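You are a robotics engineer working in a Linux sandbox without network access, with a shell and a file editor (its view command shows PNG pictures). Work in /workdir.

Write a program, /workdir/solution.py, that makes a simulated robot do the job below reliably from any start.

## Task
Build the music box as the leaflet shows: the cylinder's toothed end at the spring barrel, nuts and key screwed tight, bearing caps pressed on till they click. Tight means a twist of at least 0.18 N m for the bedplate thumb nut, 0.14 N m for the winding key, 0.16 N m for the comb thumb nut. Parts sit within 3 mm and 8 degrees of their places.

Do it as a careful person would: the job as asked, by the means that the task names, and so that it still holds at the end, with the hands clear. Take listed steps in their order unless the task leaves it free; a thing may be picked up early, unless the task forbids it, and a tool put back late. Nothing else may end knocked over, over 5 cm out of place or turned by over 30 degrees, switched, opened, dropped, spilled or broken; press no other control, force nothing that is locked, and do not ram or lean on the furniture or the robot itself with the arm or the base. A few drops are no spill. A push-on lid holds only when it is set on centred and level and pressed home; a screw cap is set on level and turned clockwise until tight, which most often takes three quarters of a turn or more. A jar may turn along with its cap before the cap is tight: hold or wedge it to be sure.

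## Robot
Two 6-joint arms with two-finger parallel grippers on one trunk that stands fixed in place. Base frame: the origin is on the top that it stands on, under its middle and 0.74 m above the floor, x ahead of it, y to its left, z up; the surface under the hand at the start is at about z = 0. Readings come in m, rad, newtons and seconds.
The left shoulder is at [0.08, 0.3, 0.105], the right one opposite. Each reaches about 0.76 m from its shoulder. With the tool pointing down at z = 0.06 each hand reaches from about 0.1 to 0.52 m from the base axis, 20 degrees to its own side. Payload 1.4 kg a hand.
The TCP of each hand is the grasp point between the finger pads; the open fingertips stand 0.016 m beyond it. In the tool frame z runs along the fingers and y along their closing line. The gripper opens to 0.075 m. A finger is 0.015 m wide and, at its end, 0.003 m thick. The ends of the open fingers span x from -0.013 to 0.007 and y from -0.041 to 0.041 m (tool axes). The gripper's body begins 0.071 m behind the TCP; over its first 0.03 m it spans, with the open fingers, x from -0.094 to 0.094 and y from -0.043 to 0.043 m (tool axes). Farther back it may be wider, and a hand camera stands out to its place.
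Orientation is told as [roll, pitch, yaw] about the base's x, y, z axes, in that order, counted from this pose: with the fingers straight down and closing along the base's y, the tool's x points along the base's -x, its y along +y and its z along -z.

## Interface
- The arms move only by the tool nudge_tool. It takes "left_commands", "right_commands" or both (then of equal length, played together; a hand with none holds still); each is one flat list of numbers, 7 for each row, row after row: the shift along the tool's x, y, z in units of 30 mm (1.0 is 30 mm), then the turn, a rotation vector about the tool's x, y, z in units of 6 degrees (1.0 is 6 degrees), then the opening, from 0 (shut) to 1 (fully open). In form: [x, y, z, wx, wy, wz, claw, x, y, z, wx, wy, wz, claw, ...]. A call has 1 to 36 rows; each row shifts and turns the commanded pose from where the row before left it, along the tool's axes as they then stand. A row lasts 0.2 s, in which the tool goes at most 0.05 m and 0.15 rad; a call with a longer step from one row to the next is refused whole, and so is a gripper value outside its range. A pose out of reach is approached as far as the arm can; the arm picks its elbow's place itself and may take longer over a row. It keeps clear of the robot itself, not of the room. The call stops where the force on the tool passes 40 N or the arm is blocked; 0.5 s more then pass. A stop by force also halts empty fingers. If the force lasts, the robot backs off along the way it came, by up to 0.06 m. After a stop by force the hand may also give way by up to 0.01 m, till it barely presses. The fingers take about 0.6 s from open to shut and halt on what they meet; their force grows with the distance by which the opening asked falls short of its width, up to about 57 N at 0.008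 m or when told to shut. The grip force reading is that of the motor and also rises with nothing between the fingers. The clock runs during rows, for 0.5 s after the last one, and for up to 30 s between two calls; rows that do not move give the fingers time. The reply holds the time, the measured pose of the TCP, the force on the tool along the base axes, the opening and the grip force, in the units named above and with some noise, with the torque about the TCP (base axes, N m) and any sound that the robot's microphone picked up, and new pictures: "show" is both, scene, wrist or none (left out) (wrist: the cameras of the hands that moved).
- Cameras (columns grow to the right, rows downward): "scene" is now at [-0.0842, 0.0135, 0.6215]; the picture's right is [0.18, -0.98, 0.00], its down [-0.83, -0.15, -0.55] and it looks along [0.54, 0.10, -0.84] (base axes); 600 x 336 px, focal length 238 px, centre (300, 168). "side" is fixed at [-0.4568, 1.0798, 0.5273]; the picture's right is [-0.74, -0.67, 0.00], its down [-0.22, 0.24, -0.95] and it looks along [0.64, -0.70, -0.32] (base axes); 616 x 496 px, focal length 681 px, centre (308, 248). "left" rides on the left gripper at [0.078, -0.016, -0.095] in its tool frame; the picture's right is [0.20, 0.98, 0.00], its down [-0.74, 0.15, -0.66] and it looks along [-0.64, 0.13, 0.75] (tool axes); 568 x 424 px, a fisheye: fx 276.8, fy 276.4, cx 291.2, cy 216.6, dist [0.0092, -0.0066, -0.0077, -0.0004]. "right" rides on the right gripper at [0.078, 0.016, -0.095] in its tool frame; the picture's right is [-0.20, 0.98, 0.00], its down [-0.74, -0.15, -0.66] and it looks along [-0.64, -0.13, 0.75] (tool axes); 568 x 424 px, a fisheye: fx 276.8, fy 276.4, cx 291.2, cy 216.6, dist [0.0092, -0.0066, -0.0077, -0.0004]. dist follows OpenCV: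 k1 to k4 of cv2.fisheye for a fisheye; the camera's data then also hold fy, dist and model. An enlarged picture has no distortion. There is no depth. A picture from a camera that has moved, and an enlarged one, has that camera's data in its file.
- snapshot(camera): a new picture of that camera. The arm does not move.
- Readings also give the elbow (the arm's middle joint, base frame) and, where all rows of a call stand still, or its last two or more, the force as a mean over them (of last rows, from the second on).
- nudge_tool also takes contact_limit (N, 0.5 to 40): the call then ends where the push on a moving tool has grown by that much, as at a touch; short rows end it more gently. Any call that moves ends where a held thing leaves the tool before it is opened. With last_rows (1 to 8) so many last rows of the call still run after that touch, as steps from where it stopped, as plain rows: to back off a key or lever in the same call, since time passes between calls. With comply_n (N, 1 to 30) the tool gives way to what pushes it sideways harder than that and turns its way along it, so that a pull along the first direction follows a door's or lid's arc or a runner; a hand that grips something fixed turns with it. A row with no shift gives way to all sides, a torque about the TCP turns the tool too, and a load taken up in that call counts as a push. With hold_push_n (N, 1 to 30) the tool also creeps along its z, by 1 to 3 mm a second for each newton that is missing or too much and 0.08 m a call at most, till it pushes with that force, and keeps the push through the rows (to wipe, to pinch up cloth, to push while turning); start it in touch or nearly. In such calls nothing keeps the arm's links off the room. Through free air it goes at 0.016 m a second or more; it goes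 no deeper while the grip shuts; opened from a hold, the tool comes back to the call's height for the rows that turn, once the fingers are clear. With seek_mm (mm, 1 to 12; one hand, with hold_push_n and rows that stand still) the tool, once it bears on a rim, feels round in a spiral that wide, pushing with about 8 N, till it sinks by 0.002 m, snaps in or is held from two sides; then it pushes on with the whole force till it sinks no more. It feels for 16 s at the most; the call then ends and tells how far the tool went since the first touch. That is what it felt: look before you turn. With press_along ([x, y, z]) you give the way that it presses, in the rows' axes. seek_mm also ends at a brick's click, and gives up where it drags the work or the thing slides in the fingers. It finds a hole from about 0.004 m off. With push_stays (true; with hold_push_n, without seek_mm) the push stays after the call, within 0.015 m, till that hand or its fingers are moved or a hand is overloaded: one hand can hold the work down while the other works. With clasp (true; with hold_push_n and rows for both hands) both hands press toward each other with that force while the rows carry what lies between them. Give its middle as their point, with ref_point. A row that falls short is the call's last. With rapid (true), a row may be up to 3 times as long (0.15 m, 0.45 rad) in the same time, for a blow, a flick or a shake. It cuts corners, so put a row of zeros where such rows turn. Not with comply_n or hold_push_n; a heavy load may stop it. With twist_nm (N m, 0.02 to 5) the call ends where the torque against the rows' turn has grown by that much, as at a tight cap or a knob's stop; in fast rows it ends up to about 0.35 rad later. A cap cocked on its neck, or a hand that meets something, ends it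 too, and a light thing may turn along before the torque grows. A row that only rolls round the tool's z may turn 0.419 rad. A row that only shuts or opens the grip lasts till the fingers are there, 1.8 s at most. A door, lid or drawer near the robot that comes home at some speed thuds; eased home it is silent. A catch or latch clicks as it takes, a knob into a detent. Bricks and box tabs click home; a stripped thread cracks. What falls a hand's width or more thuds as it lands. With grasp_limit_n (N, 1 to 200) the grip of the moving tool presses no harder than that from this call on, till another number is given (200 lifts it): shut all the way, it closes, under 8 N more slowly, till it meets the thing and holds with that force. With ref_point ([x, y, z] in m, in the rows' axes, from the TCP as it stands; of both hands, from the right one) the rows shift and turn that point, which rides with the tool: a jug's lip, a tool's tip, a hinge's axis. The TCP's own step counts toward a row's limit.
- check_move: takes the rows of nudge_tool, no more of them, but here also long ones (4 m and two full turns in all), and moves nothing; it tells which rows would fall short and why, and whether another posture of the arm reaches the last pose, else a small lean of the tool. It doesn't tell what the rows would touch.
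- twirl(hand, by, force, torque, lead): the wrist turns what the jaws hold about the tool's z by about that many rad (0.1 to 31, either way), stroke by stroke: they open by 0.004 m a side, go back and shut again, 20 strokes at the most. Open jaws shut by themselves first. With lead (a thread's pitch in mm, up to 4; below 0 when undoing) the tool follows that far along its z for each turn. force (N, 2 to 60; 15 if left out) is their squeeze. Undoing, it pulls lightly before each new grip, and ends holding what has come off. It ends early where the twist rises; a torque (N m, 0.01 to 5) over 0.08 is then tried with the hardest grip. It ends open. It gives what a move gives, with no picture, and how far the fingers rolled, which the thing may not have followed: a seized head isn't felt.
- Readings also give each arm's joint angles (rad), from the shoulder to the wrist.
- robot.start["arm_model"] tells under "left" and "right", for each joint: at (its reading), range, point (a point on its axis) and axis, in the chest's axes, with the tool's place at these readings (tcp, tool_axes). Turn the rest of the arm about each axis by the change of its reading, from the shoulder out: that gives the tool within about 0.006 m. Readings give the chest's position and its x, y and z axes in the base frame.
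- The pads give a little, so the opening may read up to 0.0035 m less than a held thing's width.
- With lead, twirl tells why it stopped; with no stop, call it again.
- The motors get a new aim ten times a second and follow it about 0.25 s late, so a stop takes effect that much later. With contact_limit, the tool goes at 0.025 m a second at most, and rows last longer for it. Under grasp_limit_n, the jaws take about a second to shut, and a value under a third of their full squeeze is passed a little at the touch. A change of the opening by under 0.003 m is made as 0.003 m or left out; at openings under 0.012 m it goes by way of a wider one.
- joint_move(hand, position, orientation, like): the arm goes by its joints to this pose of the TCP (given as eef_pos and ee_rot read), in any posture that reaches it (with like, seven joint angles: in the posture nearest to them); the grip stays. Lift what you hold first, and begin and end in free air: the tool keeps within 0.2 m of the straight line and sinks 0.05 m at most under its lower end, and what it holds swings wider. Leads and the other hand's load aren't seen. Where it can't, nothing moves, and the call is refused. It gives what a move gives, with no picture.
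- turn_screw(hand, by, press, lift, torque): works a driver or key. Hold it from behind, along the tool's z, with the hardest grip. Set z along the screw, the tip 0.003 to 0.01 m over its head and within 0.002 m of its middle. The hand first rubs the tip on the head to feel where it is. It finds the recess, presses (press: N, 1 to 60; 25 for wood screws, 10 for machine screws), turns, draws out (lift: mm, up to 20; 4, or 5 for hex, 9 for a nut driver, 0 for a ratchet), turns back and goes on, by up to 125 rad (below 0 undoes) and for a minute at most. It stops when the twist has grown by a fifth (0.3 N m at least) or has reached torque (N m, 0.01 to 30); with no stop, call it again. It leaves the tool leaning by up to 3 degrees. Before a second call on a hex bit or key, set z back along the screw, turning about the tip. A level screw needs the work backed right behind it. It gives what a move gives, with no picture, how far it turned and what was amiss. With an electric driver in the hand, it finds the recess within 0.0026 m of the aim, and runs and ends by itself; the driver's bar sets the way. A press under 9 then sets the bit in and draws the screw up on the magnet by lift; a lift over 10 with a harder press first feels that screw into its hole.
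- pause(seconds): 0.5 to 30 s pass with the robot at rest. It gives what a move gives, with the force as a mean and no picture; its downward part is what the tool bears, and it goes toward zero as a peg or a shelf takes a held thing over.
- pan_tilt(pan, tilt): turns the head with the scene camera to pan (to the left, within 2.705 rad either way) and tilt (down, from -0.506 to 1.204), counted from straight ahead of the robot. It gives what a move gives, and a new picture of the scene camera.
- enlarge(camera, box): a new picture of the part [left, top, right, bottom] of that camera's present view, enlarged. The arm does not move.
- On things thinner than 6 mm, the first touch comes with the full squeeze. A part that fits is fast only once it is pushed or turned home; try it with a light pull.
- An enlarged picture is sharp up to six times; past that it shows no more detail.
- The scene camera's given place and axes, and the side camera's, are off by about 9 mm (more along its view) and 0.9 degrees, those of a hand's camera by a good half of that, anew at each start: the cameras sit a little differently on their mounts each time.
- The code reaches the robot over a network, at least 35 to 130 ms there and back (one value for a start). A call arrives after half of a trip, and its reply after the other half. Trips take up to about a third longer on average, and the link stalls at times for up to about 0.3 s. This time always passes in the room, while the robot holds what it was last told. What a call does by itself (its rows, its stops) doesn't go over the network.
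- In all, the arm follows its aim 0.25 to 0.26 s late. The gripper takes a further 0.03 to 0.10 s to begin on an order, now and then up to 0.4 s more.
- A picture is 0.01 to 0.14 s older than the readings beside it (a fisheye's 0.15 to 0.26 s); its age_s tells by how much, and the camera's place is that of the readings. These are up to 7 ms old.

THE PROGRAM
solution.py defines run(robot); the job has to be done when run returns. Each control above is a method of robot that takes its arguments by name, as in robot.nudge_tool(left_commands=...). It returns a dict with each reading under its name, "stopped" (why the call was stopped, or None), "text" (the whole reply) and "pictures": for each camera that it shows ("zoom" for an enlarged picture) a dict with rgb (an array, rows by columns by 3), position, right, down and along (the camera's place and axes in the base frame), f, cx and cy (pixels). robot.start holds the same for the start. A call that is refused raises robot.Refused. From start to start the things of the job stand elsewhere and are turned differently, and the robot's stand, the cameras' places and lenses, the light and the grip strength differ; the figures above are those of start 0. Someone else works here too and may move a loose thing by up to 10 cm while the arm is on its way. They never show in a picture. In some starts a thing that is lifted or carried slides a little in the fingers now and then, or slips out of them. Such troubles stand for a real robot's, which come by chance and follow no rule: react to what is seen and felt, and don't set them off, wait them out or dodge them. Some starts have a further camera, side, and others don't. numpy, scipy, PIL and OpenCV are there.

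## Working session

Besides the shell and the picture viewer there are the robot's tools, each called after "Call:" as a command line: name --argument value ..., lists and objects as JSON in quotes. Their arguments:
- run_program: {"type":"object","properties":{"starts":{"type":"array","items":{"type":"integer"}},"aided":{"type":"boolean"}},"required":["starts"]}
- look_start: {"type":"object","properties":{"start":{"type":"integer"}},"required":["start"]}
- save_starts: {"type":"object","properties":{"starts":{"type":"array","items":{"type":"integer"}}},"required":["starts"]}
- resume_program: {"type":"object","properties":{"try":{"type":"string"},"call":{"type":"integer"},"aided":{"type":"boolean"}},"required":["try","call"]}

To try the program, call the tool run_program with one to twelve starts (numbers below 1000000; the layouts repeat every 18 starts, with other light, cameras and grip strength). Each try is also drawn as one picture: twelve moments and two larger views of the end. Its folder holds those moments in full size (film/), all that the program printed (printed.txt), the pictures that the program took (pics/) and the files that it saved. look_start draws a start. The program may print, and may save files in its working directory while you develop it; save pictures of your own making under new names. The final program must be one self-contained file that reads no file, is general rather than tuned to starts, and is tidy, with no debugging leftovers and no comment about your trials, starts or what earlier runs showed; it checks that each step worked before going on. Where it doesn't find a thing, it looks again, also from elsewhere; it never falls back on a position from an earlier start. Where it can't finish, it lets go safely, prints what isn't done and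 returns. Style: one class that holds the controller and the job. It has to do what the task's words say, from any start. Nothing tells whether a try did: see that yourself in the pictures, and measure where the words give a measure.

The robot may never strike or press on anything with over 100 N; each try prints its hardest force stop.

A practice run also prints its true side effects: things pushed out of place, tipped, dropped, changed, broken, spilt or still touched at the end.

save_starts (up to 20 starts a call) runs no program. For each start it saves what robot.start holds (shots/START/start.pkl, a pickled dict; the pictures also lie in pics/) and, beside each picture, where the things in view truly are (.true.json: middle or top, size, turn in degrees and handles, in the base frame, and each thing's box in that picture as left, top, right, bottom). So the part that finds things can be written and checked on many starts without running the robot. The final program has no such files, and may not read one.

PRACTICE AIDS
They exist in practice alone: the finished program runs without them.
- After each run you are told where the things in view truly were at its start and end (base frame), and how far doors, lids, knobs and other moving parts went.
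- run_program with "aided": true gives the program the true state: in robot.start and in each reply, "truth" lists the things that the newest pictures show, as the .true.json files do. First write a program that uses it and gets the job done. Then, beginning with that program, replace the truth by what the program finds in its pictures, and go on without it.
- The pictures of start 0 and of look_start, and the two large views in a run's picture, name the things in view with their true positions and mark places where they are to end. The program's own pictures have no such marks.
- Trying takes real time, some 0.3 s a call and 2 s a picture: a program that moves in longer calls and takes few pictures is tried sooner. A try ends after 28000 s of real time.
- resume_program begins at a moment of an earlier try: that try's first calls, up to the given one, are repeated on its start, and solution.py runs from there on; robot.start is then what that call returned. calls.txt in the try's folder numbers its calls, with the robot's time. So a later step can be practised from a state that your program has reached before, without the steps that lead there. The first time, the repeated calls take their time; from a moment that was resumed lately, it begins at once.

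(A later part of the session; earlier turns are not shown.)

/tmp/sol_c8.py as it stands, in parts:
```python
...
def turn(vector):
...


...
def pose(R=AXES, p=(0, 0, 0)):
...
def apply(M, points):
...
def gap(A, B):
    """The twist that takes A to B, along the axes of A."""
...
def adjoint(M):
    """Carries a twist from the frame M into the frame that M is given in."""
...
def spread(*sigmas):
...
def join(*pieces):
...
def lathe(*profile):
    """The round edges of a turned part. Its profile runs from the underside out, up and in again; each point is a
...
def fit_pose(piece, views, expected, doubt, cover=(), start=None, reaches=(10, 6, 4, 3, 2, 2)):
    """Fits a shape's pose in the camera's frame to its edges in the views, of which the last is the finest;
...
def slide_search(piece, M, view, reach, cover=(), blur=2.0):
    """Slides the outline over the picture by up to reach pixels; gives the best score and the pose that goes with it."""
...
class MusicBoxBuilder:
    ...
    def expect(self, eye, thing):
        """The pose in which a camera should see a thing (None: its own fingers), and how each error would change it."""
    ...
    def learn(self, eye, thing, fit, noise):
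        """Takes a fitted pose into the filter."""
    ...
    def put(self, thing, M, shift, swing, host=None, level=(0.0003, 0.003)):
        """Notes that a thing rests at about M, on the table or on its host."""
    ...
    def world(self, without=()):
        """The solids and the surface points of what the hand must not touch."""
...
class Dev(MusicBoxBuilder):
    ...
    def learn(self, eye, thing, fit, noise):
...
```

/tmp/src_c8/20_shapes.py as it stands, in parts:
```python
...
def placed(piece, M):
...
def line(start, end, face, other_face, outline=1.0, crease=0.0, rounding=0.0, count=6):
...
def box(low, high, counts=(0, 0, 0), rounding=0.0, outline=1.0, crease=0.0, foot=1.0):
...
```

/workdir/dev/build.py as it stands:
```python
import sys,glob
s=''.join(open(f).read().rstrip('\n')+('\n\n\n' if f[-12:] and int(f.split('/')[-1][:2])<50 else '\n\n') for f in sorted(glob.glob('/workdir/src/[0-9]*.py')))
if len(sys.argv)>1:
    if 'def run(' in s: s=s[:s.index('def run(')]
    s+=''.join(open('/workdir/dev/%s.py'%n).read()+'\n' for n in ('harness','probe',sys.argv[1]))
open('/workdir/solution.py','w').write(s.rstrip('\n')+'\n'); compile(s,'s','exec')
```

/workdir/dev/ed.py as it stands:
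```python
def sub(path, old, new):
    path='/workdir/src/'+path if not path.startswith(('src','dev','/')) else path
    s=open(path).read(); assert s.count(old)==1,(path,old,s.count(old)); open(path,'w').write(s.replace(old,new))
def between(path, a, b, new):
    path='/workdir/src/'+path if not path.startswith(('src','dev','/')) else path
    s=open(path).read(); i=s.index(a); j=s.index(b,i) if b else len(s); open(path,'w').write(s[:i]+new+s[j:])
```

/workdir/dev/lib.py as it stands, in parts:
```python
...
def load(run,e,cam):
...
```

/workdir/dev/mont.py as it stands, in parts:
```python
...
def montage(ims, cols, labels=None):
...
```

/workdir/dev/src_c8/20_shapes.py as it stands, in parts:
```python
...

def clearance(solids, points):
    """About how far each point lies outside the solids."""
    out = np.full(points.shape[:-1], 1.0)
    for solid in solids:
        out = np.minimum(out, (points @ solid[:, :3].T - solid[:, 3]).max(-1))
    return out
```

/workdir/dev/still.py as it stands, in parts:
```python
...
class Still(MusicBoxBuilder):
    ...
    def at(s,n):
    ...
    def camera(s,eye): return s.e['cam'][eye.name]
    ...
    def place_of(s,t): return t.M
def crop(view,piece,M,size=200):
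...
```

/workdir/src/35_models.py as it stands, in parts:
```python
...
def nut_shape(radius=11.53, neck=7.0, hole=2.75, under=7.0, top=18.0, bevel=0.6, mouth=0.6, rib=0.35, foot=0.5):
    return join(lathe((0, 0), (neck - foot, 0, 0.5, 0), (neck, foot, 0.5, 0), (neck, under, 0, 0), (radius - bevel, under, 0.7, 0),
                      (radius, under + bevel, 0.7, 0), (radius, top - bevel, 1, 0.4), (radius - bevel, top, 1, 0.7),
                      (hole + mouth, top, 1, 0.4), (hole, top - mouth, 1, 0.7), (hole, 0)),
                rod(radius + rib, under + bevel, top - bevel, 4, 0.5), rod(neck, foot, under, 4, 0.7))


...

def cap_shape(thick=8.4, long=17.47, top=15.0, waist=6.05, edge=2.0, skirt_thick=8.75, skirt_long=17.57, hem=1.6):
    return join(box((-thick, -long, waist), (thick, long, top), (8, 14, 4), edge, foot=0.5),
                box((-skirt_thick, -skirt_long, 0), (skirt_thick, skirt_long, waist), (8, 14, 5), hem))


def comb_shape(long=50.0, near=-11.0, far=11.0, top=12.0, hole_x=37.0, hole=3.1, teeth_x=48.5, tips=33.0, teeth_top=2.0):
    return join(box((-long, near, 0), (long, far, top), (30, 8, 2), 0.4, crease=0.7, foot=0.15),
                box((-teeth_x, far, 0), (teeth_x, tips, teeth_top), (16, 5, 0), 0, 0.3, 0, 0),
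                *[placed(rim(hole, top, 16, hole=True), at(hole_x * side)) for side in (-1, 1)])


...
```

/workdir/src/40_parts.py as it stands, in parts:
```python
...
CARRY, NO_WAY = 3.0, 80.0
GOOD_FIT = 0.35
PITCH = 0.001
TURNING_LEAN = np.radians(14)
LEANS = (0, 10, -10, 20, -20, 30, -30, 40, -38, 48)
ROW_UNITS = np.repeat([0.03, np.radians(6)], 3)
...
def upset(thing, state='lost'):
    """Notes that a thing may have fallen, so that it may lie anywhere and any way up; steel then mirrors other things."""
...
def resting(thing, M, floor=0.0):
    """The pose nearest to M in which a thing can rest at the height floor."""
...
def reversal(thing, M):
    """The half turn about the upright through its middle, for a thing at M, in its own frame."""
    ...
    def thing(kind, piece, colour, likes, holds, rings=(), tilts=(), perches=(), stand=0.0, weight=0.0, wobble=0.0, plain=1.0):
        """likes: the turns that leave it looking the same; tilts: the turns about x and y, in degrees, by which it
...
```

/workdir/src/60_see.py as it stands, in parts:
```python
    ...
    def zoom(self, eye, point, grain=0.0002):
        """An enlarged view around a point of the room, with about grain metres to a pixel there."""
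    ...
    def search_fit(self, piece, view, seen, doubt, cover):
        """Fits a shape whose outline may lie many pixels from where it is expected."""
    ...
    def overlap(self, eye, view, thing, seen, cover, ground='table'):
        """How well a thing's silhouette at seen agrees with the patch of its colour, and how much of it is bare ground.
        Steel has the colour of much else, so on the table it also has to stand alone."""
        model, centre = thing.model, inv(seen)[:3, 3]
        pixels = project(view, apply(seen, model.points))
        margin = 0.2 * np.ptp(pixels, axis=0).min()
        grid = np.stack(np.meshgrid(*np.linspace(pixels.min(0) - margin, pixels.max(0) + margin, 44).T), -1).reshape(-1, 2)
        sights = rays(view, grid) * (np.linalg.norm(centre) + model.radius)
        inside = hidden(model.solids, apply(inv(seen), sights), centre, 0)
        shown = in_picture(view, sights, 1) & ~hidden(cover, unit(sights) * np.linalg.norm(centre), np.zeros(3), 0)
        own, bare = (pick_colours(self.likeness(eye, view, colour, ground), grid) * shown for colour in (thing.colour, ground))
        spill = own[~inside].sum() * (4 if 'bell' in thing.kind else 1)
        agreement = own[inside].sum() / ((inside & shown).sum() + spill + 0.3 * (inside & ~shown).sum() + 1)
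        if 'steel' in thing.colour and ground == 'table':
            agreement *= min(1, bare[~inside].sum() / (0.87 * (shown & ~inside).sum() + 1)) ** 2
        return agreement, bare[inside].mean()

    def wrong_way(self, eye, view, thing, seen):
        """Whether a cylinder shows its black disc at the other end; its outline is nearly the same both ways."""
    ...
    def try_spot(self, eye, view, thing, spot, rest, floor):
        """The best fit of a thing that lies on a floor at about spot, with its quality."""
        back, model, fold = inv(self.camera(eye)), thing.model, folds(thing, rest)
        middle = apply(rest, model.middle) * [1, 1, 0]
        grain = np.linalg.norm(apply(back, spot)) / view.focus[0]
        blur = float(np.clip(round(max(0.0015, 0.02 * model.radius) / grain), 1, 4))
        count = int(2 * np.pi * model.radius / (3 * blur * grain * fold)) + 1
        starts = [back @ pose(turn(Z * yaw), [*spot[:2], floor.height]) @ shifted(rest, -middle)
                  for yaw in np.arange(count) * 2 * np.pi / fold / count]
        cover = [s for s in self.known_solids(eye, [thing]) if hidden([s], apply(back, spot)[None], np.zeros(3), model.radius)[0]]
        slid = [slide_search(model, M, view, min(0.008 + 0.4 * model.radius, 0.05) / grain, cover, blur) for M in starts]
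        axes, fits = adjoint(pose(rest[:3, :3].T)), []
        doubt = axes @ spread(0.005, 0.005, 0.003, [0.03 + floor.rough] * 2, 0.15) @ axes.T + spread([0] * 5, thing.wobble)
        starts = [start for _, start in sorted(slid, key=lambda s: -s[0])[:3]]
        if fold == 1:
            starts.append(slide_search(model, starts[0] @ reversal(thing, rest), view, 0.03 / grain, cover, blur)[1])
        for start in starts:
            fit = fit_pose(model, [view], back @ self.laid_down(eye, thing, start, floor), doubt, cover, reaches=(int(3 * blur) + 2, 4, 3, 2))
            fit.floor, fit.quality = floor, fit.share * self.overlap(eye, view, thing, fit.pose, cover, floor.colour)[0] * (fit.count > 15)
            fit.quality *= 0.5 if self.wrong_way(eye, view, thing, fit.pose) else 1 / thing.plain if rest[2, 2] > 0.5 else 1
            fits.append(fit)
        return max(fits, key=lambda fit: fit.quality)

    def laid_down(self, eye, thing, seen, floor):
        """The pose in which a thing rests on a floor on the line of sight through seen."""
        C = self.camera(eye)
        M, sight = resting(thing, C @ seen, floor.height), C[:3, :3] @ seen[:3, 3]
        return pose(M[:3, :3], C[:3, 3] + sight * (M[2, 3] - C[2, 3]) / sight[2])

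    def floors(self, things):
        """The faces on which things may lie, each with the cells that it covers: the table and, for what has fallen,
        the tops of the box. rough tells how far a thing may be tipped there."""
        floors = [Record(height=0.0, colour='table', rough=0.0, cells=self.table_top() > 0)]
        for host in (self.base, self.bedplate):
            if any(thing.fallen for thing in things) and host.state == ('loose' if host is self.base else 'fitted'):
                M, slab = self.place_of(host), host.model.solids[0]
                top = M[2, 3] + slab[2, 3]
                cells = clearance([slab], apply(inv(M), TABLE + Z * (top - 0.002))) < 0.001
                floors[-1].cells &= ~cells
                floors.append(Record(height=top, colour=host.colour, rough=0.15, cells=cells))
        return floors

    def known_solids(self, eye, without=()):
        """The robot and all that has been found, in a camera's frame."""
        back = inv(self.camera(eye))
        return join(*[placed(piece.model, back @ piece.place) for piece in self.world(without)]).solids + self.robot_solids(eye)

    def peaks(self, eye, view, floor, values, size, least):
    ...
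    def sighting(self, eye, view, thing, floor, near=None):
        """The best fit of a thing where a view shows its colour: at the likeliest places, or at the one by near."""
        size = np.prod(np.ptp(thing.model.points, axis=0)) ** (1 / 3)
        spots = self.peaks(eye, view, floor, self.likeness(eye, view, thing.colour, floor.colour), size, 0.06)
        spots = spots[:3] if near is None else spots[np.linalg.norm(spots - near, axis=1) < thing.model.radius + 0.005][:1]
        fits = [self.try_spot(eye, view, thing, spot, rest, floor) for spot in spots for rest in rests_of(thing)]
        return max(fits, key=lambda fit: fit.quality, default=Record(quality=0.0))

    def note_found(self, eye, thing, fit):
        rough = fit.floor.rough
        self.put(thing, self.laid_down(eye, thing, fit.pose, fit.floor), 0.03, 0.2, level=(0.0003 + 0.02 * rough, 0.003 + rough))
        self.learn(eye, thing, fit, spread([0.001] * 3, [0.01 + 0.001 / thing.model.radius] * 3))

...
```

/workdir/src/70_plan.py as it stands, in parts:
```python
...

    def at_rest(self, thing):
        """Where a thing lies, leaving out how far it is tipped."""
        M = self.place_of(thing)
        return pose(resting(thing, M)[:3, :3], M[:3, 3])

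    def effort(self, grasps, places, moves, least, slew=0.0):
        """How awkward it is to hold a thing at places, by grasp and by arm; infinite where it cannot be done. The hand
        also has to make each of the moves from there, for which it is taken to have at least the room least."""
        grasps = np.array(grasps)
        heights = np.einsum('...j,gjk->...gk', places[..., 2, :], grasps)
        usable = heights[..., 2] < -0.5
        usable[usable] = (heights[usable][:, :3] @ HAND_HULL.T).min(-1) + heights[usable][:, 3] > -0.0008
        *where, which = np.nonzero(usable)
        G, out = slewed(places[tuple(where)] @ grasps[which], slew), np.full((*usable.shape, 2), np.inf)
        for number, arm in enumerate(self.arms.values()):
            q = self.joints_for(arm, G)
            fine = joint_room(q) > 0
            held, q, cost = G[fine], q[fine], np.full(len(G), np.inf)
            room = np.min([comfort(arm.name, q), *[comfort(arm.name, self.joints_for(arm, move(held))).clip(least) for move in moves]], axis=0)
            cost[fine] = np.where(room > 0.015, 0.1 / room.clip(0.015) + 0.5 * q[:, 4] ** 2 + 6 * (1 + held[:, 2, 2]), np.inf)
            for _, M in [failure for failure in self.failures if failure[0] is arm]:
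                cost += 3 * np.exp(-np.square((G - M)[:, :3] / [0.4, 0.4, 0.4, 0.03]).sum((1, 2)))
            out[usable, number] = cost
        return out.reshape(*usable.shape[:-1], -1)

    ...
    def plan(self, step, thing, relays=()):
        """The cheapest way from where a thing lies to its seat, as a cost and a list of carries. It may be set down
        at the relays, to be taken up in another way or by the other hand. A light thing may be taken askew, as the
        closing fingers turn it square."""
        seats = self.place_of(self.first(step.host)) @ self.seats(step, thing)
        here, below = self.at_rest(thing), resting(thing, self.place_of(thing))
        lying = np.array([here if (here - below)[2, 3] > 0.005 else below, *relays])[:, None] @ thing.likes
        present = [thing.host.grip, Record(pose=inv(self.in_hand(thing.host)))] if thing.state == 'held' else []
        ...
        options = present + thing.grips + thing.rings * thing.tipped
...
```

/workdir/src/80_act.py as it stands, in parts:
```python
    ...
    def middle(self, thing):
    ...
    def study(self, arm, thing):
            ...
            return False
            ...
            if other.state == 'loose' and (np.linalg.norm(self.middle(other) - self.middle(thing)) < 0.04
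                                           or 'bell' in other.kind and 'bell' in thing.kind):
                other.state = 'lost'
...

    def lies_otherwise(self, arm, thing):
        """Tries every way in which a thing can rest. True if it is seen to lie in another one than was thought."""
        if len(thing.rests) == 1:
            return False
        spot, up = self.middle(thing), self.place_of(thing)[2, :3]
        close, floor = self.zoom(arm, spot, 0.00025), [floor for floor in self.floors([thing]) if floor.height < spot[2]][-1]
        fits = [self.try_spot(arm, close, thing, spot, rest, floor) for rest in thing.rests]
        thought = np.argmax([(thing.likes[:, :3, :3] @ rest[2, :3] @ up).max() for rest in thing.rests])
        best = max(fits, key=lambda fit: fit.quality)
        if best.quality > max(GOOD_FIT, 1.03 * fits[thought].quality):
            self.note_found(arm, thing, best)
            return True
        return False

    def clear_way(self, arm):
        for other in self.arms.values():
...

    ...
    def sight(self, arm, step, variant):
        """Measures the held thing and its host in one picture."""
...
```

View /workdir/dev/m1.png

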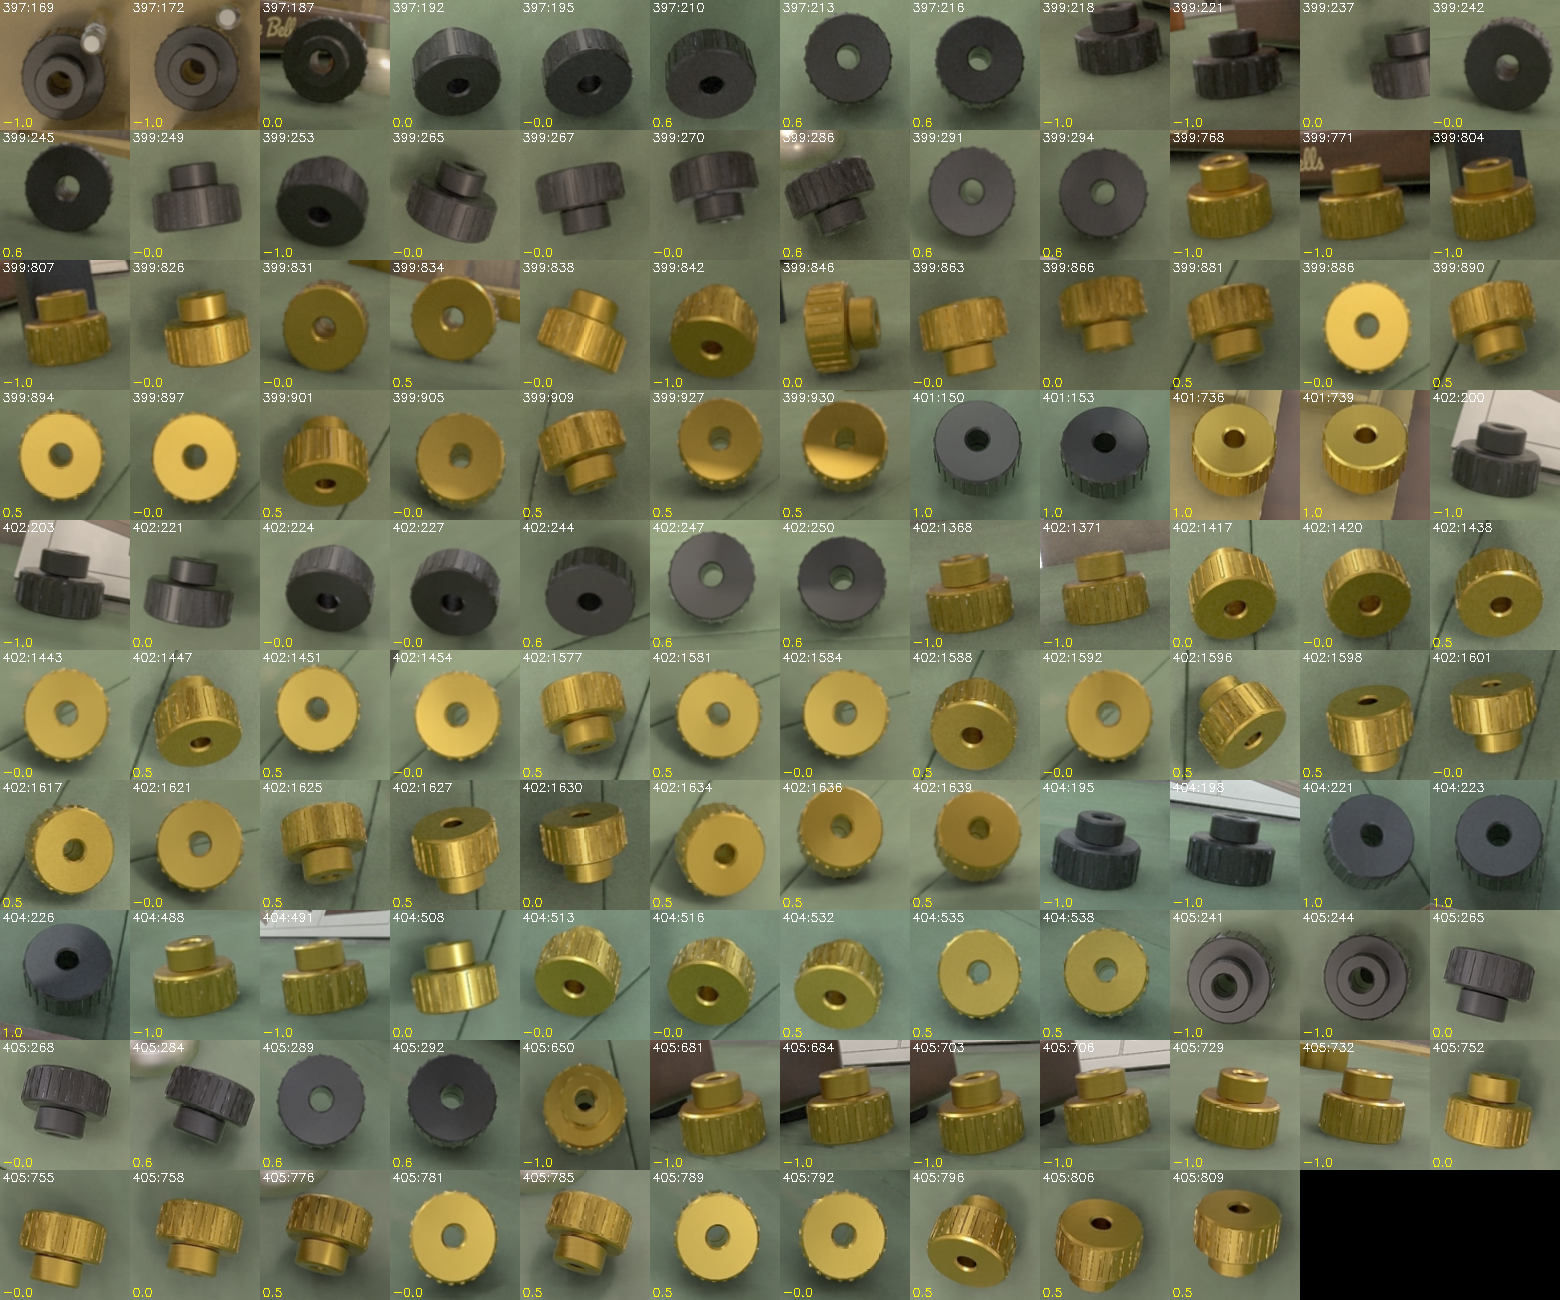

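```bash
cd /workdir/dev && python3 - <<'E'
from ed import *
sub('35_models.py',"""    return join(lathe((0, 0), (neck - foot, 0, 0.5, 0), (neck, foot, 0.5, 0), (neck, under, 0, 0), (radius - bevel, under, 0.7, 0),
                      (radius, under + bevel, 0.7, 0), (radius, top - bevel, 1, 0.4), (radius - bevel, top, 1, 0.7),
""","""    return join(lathe((hole, top), (hole, mouth, 1, 0.7), (hole + mouth, 0, 1, 0.4), (neck - foot, 0, 0.5, 0.7), (neck, foot, 0.5, 0.4),
                      (neck, under, 0, 0.5), (radius - bevel, under, 0.7, 0.4), (radius, under + bevel, 0.7, 0.4),
                      (radius, top - bevel, 1, 0.4), (radius - bevel, top, 1, 0.7),
""")
E
cd /workdir && python3 dev/build.py x_full && cat > dev/g4.py <<'E'
"""g4.py RUN:n .. : every rest's fit on a close look"""
exec(open('/workdir/dev/still.py').read())
C={(r[-3:],n):(r,name) for r,n,name in pickle.load(open('/tmp/close.pkl','rb'))}; S={}; ims=[]
for a in sys.argv[1:]:
    for n in map(int,a[4:].split(',')):
        r,name=C[a[:3],n]; s=S.get(r) or S.setdefault(r,Still(r)); eye,v=s.at(n); th=s.things[name[1]]; upset(th,'loose'); spot=s.middle(th); fl=[f for f in s.floors([th]) if f.height<spot[2]][-1]; o=[]
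        for rest in th.rests:
            f=s.try_spot(eye,v,th,spot,rest,fl); M=s.camera(eye)@f.pose; o.append('q%.2f s%.2f n%d t%.0f z%.1f u%.1f'%(f.quality,f.share,f.count,np.degrees(np.arccos(M[2,2])),apply(M,th.model.points)[:,2].min()*1e3-fl.height*1e3,f.surprise)); ims.append(crop(v,th.model,f.pose,150))
        print(a[:3],n,' | '.join(o))
cv2.imwrite('/workdir/dev/m1.png',montage(ims,int(os.environ.get('C',8))))
E
python3 -W ignore dev/g4.py 399:242,245,253,831,834,842,886 402:1443,1447,1584 405:650,781
```

```text
399 242 q0.06 s0.13 n87 t0 z0.4 u0.2 | q0.32 s0.47 n81 t51 z0.8 u1.4 | q0.56 s0.65 n81 t90 z1.8 u2.4 | q0.10 s0.18 n88 t180 z0.7 u0.3
399 245 q0.12 s0.29 n80 t1 z2.2 u1.2 | q0.28 s0.40 n81 t51 z0.0 u0.6 | q0.42 s0.59 n81 t90 z1.0 u2.1 | q0.16 s0.34 n81 t180 z1.6 u0.6
399 253 q0.33 s0.50 n81 t0 z-0.1 u0.3 | q0.27 s0.41 n80 t51 z-1.2 u0.5 | q0.56 s0.84 n80 t90 z-0.4 u2.2 | q0.26 s0.40 n99 t180 z3.7 u1.5
399 831 q0.16 s0.21 n79 t1 z0.4 u1.1 | q0.42 s0.56 n74 t57 z0.0 u0.9 | q0.58 s0.66 n75 t90 z0.6 u1.2 | q0.12 s0.20 n84 t180 z-0.7 u0.5
399 834 q0.14 s0.34 n78 t1 z2.8 u1.1 | q0.31 s0.58 n75 t57 z-1.0 u0.5 | q0.37 s0.61 n74 t90 z0.9 u3.1 | q0.17 s0.43 n84 t180 z-0.5 u0.2
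399 842 q0.29 s0.42 n76 t1 z-2.2 u0.9 | q0.25 s0.36 n74 t57 z0.4 u0.6 | q0.63 s0.86 n74 t90 z-0.9 u0.4 | q0.31 s0.43 n94 t180 z1.1 u0.4
399 886 q0.20 s0.26 n79 t0 z-1.4 u0.8 | q0.42 s0.53 n73 t57 z-0.8 u0.7 | q0.40 s0.49 n75 t90 z-2.3 u0.9 | q0.12 s0.16 n87 t180 z-0.3 u0.4
402 1443 q0.18 s0.22 n79 t0 z-1.5 u0.7 | q0.52 s0.60 n74 t57 z1.6 u1.1 | q0.46 s0.54 n75 t90 z-2.4 u0.9 | q0.16 s0.20 n90 t180 z0.6 u0.7
402 1447 q0.29 s0.33 n74 t0 z0.9 u0.4 | q0.78 s0.85 n78 t59 z0.1 u1.2 | q0.24 s0.34 n75 t89 z-1.2 u0.9 | q0.25 s0.30 n95 t179 z-1.1 u0.5
402 1584 q0.22 s0.27 n78 t0 z-2.5 u1.3 | q0.53 s0.62 n67 t57 z1.2 u0.4 | q0.42 s0.50 n75 t90 z-2.0 u1.1 | q0.18 s0.23 n88 t180 z0.3 u0.5
405 650 q0.47 s0.53 n75 t0 z-3.7 u1.2 | q0.29 s0.34 n74 t58 z-3.0 u1.1 | q0.22 s0.28 n81 t89 z-1.2 u0.6 | q0.61 s0.69 n99 t180 z0.5 u0.2
405 781 q0.17 s0.22 n77 t0 z-1.0 u0.4 | q0.54 s0.64 n74 t57 z0.8 u0.9 | q0.40 s0.48 n75 t90 z-2.9 u1.0 | q0.17 s0.21 n88 t180 z1.0 u0.6
```

View /workdir/dev/m1.png

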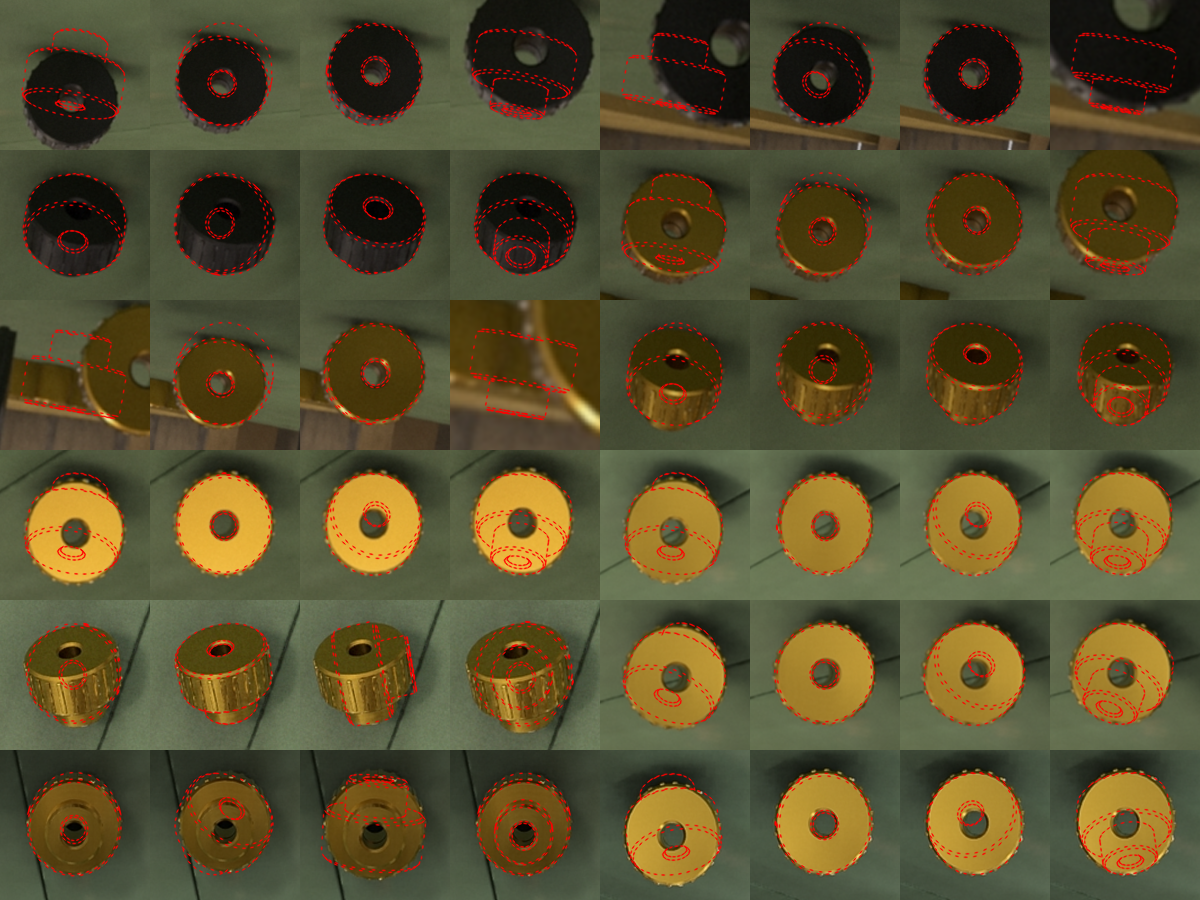

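```bash
cd /workdir && python3 -W ignore dev/g3.py cap governor barrel fan
```

```text
111
```

View /workdir/dev/m1.png

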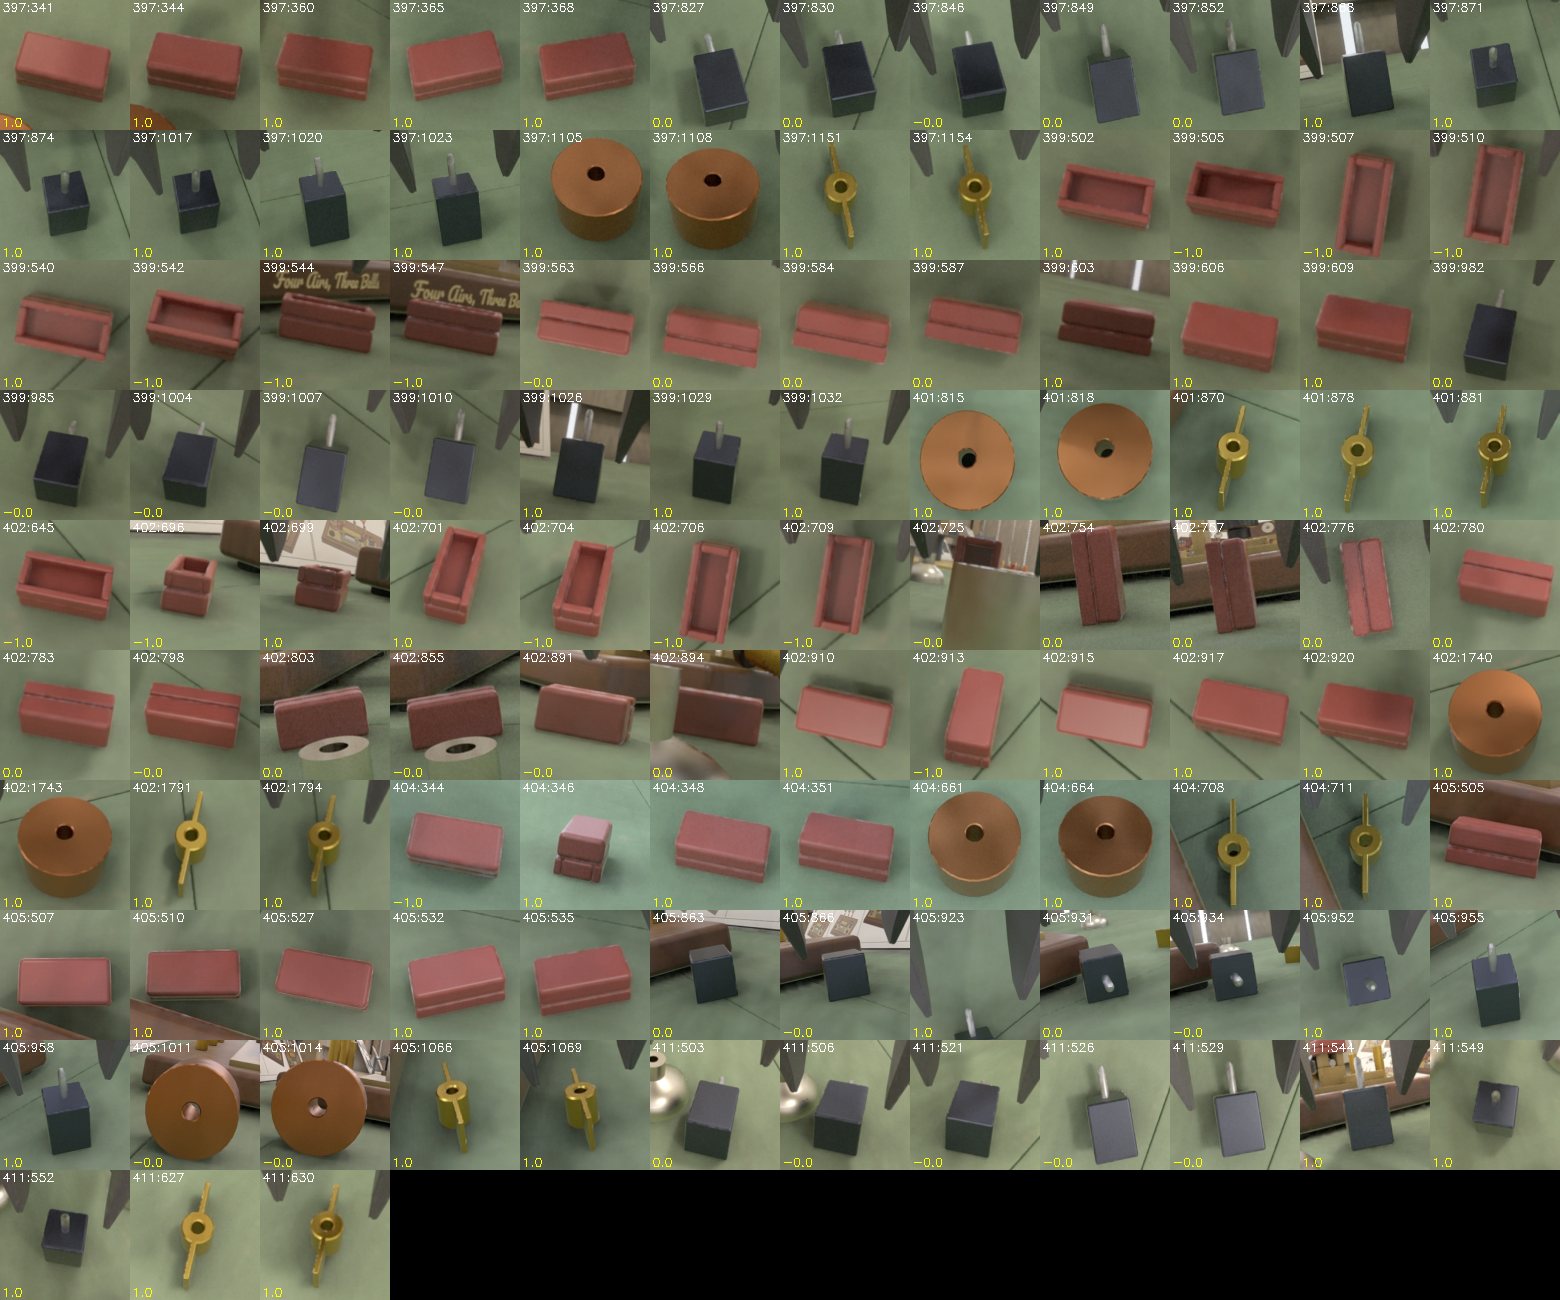

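```bash
cd /workdir && S=400 C=4 python3 dev/two.py 401:340,347,212 402:344,1065 411:474,1000 397:1480,431 399:1254,1257 405:1270 -r
```

```text
(no output)
```

View /workdir/dev/m1.png

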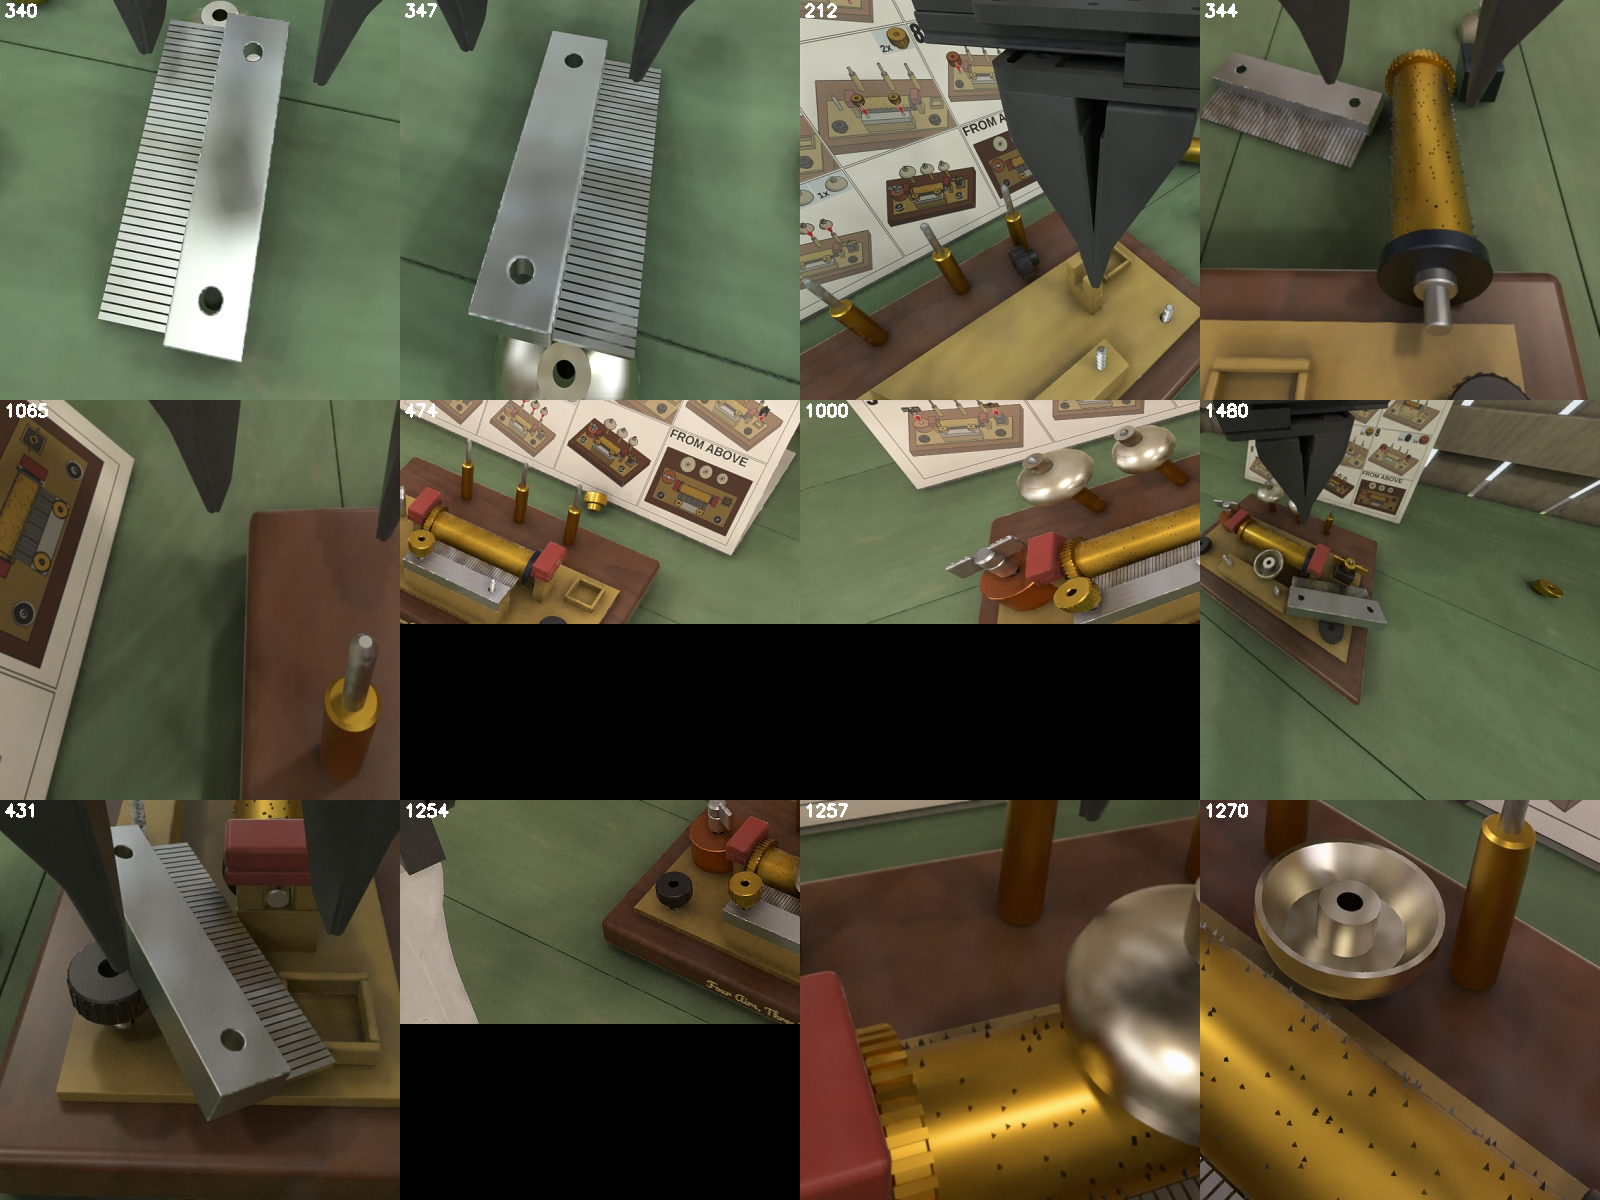

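```bash
cd /workdir
cd dev && python3 - <<'E'
from ed import *
between('35_models.py','def cap_shape','def comb_shape','''def cap_shape(thick=8.4, long=17.47, top=15.0, waist=6.05, edge=2.0, skirt_thick=8.75, skirt_long=17.57, hem=1.6, wall=3.2):
    corners = np.array([(1, 1, 0), (-1, 1, 0), (-1, -1, 0), (1, -1, 0), (1, 1, 0)]) * [skirt_thick - wall, skirt_long - wall, 0]
    return join(box((-thick, -long, waist), (thick, long, top), (8, 14, 4), edge, foot=0.5),
                box((-skirt_thick, -skirt_long, 0), (skirt_thick, skirt_long, waist), (8, 14, 5), hem),
                *[line(a, b, -Z, -a - b, 1, 1, count=count) for a, b, count in zip(corners, corners[1:], (7, 16, 7, 16))])


''')
sub('20_shapes.py','def clearance(solids, points):','''def tops(solids, points):
    """How high the solids reach over or under each point; 0 where there is none."""
    out = np.zeros(len(points))
    for solid in solids:
        rate = np.where(np.abs(solid[:, 2]) < 1e-9, 1e-9, solid[:, 2])
        heights = (solid[:, 3] - points[:, :2] @ solid[:, :2].T) / rate
        high, low = heights[:, rate > 0].min(1), heights[:, rate < 0].max(1)
        out = np.maximum(out, high * (high > low))
    return out


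def clearance(solids, points):''')
between('60_see.py','''        axes, fits = adjoint(pose(rest[:3, :3].T)), []''','''    def laid_down(''','''        starts = [start for _, start in sorted(slid, key=lambda s: -s[0])[:3]]
        if fold == 1:
            starts.append(slide_search(model, starts[0] @ reversal(thing, rest), view, 0.03 / grain, cover, blur)[1])
        places = [(self.laid_down(eye, thing, start, floor), floor.rough) for start in starts]
        for M, _ in places[:len(places) * thing.fallen]:
            propped = self.propped(eye, thing, M)
            if np.abs(gap(M, propped)).max() > 0.003:
                places.append((self.camera(eye) @ slide_search(model, back @ propped, view, 0.015 / grain, cover, blur)[1], ROUGH))
        axes, fits = adjoint(pose(rest[:3, :3].T)), []
        for M, rough in places:
            doubt = axes @ spread(0.005, 0.005, 0.003 + 0.02 * rough, [0.03 + rough] * 2, 0.15) @ axes.T + spread([0] * 5, thing.wobble)
            reaches = (5 * int(blur) + 4,) * 2 * bool(rough) + (3 * int(blur) + 2, 4, 3, 2)
            fits.append(self.rate(eye, view, thing, fit_pose(model, [view], back @ M, doubt, cover, reaches=reaches), cover, floor, rough))
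        return max(fits, key=lambda fit: fit.merit)

    def rate(self, eye, view, thing, fit, cover, floor, rough):
        """Gives a fit its quality, which tells whether the thing is there, and its merit, which tells how it lies."""
        fit.floor, fit.rough = floor, rough
        fit.quality = fit.share * self.overlap(eye, view, thing, fit.pose, cover, floor.colour)[0] * (fit.count > 15)
        fit.quality *= 0.5 if self.wrong_way(eye, view, thing, fit.pose) else 1 / thing.plain if (self.camera(eye) @ fit.pose)[2, 2] > 0.5 else 1
        fit.merit = fit.quality * (np.sqrt(fit.count) if thing.fallen else 1)
        return fit

    def propped(self, eye, thing, M):
        """The pose in which a thing that is seen at about M would lie on the other things, on the same line of sight."""
        origin, middle = self.camera(eye)[:3, 3], apply(M, thing.model.middle)
        offsets = apply(M, thing.model.points) - middle
        solids = join(*[placed(piece.model, piece.place) for piece in self.world([thing])[2:]]).solids
        for _ in range(3):
            heights = (tops(solids, middle + offsets) - offsets[:, 2] - SLOPES @ offsets.T).max(1)
            middle = origin + (middle - origin) * (heights.min() - origin[2]) / (middle - origin)[2]
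        return pose(turn(np.cross(SLOPES[heights.argmin()], Z)) @ M[:3, :3], middle) @ pose(p=-thing.model.middle)

''')
sub('60_see.py',"""colour=host.colour, rough=0.15,""","""colour=host.colour, rough=ROUGH,""")
sub('60_see.py',"""        return max(fits, key=lambda fit: fit.quality, default=Record(quality=0.0))""","""        return max(fits, key=lambda fit: fit.merit, default=Record(quality=0.0))""")
between('60_see.py',"        rough = fit.floor.rough\n","        self.learn(eye, thing, fit, spread([0.001]","""        M = self.camera(eye) @ fit.pose if fit.rough else self.laid_down(eye, thing, fit.pose, fit.floor)
        self.put(thing, M, 0.03, 0.2, level=(0.0003 + 0.04 * fit.rough, 0.003 + fit.rough))
""")
sub('60_see.py',"return agreement, bare[inside].mean()","return agreement, bare[inside].sum() / max(1, inside.sum())")
sub('40_parts.py',"GOOD_FIT = 0.35\n","GOOD_FIT = 0.35\nROUGH = 0.15\nSLOPES = np.array([(x, y, 0) for x in np.sinh(np.linspace(-2, 2, 21)) / 8 for y in np.sinh(np.linspace(-2, 2, 21)) / 8])\n")
between('80_act.py',"    def lies_otherwise(","    def clear_way(",'''    def lies_otherwise(self, arm, thing):
        """Tries every way in which a thing can rest. True if it is seen to lie in another one than was thought."""
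        spot, (seen, H) = self.middle(thing), self.expect(arm, thing)
        close, cover = self.zoom(arm, spot, max(0.00025, thing.model.radius / 150)), self.cover(arm, thing)
        floor = [floor for floor in self.floors([thing]) if floor.height < max(spot[2], 0.001)][-1]
        thought = self.search_fit(thing.model, close, seen, H @ self.doubt @ H.T + spread([0.001] * 3, [0.02] * 3), cover)
        self.rate(arm, close, thing, thought, cover, floor, 0)
        best = max([self.try_spot(arm, close, thing, spot, rest, floor) for rest in thing.rests], key=lambda fit: fit.merit)
        turned_by = np.linalg.norm((thought.pose @ thing.likes - best.pose)[:, :3, :3], axis=(1, 2)).min() / np.sqrt(2)
        if best.quality > GOOD_FIT and best.merit > (1.06 if turned_by > 0.3 else 1.3) * thought.merit:
            self.note_found(arm, thing, best)
            return True
        return False

''')
sub('80_act.py',"or 'bell' in other.kind and 'bell' in thing.kind):","or 'bell' in other.kind and 'bell' in thing.kind and not thing.fallen):")
between('70_plan.py',"    def at_rest(","    def effort(",'''    def at_rest(self, thing):
        """Where a thing lies, leaving out how far it is tipped, unless it has fallen and is propped up."""
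        M = self.place_of(thing)
        level = pose(resting(thing, M)[:3, :3], M[:3, 3])
        return M if thing.fallen and np.linalg.norm(gap(level, M)) > 0.1 else level

''')
sub('70_plan.py',"here if (here - below)[2, 3] > 0.005 else below","here if np.abs(here - below).max() > 0.005 else below")
E
cd /workdir && grep -n "def between" -A8 dev/ed.py; python3 dev/build.py x_full && cat > dev/g5.py <<'E'
"""g5.py RUN:n:name_index[:x,y] : sighting of a fallen thing in a logged picture, all floors"""
exec(open('/workdir/dev/still.py').read())
ims=[]
for a in sys.argv[1:]:
    r,ns,k,*xy=a.split(':'); s=Still('045_start'+r if len(r)==3 else r); th=s.things[int(k)]; upset(th)
    for n in map(int,ns.split(',')):
        eye,v=s.at(n); th.state='lost'; t=time.time(); near=np.array([*map(float,xy[0].split(',')),0.02]) if xy else None
        F=[s.sighting(eye,v,th,fl,None) for fl in s.floors([th])]; f=max(F,key=lambda f:f.quality)
        if f.quality: M=s.camera(eye)@f.pose; ims.append(crop(v,th.model,f.pose,260)); print(r,n,eye.name,th.kind,[round(float(x.quality),2) for x in F],'share %.2f'%f.share,(apply(M,th.model.middle)*1e3).round(),M[:3,2].round(2),'%.1fs'%(time.time()-t))
        else: print(r,n,'none')
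cv2.imwrite('/workdir/dev/m1.png',montage(ims,6))
E
python3 -W ignore dev/g5.py 406:87,90,99:1 407:119,122,125:1 413:114,117:1 402:341,344,362:2 397:429,431,475:3 401:340,347:3 399:1257:14
```

```text
4:def between(path, a, b, new):
5-    path='/workdir/src/'+path if not path.startswith(('src','dev','/')) else path
6-    s=open(path).read(); i=s.index(a); j=s.index(b,i) if b else len(s); open(path,'w').write(s[:i]+new+s[j:])
406 87 left bedplate [0.2, 0.22] share 0.34 [436. 114.  51.] [-0.01  0.14  0.99] 3.1s
406 90 scene bedplate [0.56, 0.23] share 0.67 [433. 194.  43.] [-0.02  0.12  0.99] 2.5s
406 99 left bedplate [0.2, 0.0] share 0.54 [  51. -776.   25.] [-0.03  0.04  1.  ] 2.3s
407 119 left bedplate [0.65, 0.23] share 0.85 [476. 390.  46.] [-0.    0.16  0.99] 2.7s
407 122 scene bedplate [0.57, 0.21] share 0.75 [474. 390.  45.] [-0.02  0.15  0.99] 2.1s
407 125 left bedplate [0.75, 0.1] share 0.92 [471. 387.  44.] [0.02 0.15 0.99] 1.9s
413 114 left bedplate [0.66, 0.29] share 0.82 [450. 484.  41.] [ 0.26 -0.    0.97] 3.6s
413 117 scene bedplate [0.25, 0.49] share 0.60 [439. 477.  51.] [0.2  0.02 0.98] 2.4s
402 341 scene cylinder [0.07, 0.0, 0.0] share 0.29 [ 421. -453.   18.] [-0. -0.  1.] 0.4s
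402 344 left cylinder [0.42, 0.05, 0.03] share 0.64 [351.  38.  32.] [-0.   -0.26  0.97] 1.8s
402 362 scene cylinder [0.16, 0.0, 0.0] share 0.36 [229. 993.  19.] [-0.  0.  1.] 0.6s
397 429 right comb [0.07, 0.13, 0.53] share 0.90 [ 371. -208.   77.] [-0.29 -0.17  0.94] 2.6s
397 431 right comb [0.0, 0.23, 0.18] share 0.60 [ 349. -218.   60.] [ 0.32 -0.17  0.93] 2.6s
397 475 scene comb [0.0, 0.21, 0.64] share 0.97 [ 367. -208.   60.] [0.3  0.02 0.95] 1.0s
401 340 left comb [0.68, 0.0, 0.0] share 0.75 [240. -38.  20.] [-0.26 -0.    0.97] 0.7s
401 347 left comb [0.74, 0.0, 0.0] share 0.88 [243. -39.  19.] [-0.26  0.01  0.97] 0.6s
399 1257 left large bell [0.01, 0.18, 0.23] share 0.56 [406. 282.  47.] [ 0.4  -0.64 -0.66] 2.3s
```

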